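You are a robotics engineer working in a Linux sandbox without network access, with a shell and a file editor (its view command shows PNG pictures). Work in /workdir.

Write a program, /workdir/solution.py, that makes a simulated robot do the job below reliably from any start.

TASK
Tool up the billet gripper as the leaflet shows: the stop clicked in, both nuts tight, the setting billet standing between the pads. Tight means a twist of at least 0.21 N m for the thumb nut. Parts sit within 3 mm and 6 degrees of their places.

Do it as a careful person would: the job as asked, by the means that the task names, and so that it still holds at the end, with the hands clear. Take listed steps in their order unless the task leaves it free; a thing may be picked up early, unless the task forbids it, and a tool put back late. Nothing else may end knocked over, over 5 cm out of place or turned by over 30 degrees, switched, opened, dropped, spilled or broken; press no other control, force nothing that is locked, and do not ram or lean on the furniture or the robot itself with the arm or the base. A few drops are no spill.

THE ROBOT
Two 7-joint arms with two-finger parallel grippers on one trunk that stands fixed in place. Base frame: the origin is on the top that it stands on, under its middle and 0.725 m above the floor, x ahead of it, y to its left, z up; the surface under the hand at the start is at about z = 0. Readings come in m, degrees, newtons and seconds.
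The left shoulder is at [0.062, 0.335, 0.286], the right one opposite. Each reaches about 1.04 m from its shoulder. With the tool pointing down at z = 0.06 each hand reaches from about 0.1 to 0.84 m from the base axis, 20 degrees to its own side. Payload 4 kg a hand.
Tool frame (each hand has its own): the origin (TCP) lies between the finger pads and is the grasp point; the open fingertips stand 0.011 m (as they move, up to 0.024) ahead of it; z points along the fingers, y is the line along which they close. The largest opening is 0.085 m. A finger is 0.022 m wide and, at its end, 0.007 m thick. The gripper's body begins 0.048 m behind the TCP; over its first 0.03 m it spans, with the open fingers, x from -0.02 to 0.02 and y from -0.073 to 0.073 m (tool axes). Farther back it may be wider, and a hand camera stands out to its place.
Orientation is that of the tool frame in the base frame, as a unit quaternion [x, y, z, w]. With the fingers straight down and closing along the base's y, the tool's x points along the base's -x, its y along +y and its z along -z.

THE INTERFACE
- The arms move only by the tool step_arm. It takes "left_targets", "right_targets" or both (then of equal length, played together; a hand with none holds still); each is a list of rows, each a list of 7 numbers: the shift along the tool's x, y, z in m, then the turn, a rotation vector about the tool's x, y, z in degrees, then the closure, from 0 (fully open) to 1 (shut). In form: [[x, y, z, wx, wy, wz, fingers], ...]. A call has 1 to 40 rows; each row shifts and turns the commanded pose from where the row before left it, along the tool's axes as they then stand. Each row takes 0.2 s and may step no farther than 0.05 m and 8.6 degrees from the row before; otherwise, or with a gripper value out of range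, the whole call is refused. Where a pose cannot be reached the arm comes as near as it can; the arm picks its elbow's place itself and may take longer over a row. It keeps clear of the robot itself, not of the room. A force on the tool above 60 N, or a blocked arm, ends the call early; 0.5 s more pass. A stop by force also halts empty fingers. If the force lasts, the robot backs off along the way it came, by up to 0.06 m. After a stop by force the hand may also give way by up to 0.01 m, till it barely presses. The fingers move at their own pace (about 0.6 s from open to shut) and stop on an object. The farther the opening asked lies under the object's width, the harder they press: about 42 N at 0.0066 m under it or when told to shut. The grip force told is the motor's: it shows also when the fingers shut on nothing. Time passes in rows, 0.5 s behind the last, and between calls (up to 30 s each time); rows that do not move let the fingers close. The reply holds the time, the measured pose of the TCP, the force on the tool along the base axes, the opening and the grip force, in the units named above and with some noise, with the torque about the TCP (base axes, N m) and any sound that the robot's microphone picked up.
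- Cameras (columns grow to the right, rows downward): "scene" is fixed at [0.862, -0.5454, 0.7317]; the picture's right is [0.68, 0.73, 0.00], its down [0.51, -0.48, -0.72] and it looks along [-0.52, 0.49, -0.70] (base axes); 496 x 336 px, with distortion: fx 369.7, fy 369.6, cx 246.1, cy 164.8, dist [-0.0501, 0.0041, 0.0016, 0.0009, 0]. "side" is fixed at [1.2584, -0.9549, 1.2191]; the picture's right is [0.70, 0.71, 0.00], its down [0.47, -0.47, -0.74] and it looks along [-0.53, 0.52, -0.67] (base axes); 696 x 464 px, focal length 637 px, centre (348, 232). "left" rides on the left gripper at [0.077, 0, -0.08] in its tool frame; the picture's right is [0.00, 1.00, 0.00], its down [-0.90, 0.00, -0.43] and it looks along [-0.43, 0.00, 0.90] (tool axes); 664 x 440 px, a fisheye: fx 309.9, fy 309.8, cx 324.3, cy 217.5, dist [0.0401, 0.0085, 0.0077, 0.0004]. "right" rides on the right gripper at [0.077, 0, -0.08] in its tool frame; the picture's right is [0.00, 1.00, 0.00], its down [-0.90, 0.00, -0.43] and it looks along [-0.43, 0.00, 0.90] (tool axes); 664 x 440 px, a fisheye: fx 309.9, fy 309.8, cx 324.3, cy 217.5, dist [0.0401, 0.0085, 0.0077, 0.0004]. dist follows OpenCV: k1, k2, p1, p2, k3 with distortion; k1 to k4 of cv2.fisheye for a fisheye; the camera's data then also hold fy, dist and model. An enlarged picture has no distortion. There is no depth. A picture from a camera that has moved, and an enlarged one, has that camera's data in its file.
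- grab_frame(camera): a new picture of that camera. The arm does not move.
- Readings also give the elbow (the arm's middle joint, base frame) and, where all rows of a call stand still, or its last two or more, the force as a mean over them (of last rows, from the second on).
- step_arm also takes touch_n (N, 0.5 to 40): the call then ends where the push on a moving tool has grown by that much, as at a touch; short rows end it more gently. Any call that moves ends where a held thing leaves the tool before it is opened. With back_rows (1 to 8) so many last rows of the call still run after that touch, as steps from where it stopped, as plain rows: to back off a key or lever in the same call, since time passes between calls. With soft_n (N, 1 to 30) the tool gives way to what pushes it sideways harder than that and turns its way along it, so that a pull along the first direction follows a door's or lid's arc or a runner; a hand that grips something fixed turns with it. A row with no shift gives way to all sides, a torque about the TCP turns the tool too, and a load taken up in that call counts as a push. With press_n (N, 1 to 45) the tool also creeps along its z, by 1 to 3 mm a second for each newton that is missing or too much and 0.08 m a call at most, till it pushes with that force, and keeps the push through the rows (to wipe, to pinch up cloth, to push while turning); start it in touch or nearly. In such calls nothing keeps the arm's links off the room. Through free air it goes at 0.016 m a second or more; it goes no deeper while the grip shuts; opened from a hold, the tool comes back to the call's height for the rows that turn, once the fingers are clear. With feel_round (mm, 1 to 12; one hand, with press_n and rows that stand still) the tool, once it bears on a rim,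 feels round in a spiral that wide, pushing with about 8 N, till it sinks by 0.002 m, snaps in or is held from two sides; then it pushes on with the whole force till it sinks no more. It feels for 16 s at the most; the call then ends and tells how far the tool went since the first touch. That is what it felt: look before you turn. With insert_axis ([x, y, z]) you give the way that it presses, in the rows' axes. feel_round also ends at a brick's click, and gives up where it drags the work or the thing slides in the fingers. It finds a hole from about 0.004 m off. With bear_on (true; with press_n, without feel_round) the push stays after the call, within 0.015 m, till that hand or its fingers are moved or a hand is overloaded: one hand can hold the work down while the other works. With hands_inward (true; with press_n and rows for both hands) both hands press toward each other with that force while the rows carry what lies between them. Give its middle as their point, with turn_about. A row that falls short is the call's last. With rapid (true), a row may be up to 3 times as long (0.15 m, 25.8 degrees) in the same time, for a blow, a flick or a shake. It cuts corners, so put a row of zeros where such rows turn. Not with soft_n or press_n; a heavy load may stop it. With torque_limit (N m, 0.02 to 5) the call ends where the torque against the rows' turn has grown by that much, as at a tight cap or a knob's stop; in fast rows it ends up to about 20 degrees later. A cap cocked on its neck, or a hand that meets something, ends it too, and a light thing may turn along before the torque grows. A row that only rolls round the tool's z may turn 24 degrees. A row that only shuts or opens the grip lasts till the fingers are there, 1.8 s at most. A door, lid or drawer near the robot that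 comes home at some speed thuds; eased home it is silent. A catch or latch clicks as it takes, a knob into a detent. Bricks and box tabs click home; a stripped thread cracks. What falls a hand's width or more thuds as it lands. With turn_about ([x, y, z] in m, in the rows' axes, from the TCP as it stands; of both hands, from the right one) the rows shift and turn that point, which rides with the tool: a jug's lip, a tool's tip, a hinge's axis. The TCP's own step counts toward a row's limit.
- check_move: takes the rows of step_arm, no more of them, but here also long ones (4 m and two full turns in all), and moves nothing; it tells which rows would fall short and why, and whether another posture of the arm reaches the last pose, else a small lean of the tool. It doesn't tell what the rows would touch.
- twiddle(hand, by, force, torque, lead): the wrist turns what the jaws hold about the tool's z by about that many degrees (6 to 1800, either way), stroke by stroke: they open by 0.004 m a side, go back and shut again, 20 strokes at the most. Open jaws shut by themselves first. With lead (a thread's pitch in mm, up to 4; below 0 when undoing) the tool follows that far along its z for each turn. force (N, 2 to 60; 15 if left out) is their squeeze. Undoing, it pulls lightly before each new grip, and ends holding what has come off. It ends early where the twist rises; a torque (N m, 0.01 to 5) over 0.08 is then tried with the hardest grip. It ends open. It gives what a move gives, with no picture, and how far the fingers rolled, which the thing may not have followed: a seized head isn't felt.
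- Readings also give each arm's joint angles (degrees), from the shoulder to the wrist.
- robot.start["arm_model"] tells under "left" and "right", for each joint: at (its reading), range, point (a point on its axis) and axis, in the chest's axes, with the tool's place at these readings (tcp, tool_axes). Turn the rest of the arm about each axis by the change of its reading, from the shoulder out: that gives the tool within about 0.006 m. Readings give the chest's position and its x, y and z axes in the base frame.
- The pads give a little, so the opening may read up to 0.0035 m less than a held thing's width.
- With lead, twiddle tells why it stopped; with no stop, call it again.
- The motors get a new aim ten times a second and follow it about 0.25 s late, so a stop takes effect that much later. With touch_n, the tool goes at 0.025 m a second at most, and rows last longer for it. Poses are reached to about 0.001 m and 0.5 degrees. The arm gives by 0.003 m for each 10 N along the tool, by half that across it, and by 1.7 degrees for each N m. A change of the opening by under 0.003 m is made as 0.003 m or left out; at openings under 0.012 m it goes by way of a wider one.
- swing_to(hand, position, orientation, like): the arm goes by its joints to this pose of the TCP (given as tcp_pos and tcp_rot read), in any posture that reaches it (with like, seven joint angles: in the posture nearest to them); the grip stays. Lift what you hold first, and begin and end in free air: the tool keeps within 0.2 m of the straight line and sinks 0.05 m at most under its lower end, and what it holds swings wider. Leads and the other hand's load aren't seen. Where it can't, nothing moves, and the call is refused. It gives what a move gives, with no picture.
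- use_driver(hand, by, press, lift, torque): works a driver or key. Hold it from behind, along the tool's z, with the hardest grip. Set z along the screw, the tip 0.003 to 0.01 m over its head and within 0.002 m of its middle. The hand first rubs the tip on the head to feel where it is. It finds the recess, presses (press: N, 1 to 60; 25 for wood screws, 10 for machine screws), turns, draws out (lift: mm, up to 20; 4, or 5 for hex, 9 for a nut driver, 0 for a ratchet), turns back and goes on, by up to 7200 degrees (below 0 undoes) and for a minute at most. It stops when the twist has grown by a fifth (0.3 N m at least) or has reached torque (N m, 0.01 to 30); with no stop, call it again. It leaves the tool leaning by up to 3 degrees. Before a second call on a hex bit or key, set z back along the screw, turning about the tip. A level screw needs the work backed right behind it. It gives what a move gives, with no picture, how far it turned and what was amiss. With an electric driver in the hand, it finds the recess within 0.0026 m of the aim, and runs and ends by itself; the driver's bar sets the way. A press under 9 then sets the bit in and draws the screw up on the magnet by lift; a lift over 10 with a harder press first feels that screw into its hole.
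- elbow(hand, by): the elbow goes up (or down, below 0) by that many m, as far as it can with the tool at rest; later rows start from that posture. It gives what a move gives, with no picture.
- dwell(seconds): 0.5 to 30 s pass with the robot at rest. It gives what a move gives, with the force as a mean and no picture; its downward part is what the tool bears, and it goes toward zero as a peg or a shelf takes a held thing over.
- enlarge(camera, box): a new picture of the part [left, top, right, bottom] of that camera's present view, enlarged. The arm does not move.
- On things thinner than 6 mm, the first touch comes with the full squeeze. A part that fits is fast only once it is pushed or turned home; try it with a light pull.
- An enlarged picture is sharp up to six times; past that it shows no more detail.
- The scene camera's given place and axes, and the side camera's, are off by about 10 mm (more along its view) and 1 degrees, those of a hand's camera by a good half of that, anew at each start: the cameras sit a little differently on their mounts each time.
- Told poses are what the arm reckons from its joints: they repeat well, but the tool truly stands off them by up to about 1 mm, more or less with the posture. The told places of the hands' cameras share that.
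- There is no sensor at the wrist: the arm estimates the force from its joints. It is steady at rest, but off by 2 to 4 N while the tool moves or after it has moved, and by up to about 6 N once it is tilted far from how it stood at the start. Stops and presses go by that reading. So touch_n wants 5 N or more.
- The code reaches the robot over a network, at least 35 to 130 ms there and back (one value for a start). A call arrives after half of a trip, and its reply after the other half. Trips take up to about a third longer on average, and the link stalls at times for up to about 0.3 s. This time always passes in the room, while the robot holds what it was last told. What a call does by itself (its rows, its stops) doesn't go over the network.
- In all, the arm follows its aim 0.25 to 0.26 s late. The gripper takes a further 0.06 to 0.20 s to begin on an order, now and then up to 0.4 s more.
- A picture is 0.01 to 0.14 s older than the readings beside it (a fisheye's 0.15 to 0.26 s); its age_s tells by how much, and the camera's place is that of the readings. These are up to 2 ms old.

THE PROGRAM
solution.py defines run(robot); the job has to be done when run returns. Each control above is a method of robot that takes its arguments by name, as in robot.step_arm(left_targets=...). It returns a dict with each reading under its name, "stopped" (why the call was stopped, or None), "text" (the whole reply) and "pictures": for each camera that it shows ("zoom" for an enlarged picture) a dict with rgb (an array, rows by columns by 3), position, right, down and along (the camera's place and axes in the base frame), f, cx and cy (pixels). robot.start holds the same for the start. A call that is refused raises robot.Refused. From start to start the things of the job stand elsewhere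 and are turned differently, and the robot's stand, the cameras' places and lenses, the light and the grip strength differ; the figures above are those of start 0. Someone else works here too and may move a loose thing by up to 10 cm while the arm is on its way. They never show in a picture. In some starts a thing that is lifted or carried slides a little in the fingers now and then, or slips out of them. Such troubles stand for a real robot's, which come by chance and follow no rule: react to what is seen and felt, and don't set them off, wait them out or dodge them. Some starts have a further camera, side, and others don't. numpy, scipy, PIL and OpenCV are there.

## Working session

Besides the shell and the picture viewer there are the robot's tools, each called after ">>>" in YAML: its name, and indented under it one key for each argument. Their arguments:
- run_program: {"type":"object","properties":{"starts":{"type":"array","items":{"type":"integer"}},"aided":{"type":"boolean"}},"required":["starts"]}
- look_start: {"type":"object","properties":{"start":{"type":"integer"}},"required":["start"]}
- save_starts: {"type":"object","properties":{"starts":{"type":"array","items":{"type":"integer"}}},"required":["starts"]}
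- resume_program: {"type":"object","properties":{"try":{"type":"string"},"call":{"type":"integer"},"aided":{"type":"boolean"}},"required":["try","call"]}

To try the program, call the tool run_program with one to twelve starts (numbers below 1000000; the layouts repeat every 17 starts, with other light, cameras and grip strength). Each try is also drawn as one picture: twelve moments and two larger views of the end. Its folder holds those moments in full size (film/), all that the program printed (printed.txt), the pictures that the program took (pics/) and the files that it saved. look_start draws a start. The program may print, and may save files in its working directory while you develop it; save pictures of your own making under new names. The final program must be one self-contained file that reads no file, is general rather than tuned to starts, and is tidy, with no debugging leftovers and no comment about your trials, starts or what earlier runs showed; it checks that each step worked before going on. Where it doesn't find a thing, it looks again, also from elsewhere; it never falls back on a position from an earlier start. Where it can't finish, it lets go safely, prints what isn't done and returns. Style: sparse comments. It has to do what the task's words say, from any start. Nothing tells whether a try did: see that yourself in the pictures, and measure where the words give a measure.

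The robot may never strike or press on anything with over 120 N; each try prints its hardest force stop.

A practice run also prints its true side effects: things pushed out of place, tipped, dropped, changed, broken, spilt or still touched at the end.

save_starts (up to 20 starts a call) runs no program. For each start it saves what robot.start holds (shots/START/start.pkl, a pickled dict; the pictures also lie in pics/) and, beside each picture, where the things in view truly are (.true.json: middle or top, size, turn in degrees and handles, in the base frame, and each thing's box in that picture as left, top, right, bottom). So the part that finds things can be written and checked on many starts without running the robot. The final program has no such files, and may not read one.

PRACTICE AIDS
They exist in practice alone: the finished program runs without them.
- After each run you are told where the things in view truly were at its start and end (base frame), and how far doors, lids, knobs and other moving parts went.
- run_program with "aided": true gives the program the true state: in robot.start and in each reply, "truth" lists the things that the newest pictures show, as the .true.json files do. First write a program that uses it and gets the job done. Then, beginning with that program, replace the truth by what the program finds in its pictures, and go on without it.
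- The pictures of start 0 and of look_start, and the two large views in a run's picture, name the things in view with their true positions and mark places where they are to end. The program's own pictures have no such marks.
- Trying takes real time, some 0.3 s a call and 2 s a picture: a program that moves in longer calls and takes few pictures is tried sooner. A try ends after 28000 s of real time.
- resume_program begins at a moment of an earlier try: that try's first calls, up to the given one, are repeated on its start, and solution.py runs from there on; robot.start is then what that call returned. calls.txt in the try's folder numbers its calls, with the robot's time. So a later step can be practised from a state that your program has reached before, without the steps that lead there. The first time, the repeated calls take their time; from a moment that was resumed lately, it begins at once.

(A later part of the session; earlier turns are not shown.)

View /workdir/runs/027_start138/film.png

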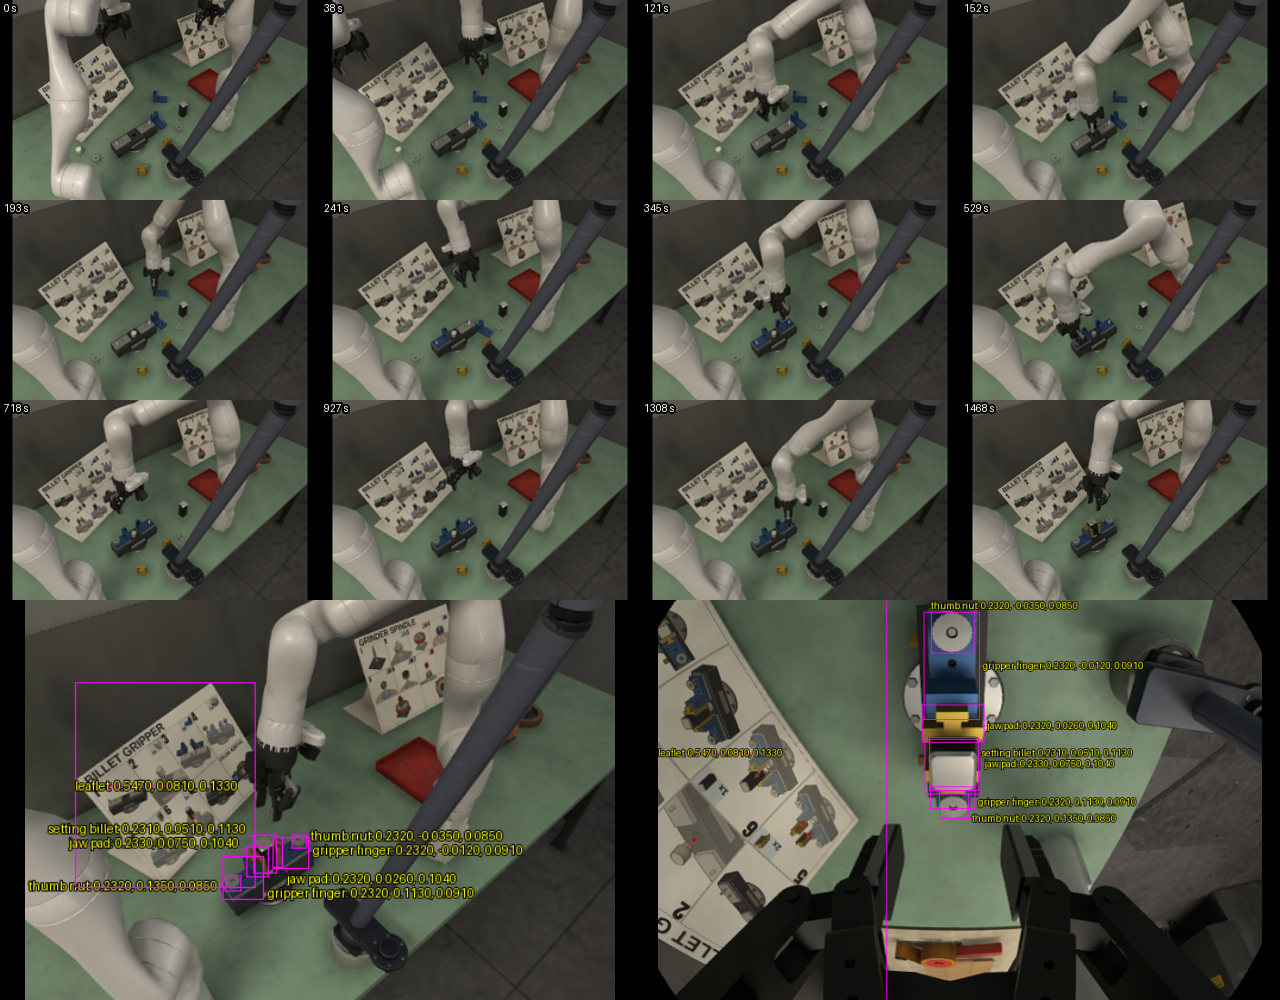

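```bash
cd /workdir; rm -rf __pycache__; cmp solution.py runs/027_start146/solution.py && cmp solution.py runs/026_start113/solution.py && echo same; python3 dev/lint.py solution.py; grep -nE "open\(|pickle|truth|#dbg|\blog\(" solution.py
```

```text
same
longest line 136 lines 1676
348:    level = np.log(cv2.GaussianBlur(rgb.astype(np.float32), (0, 0), 0.8) + 15)
```

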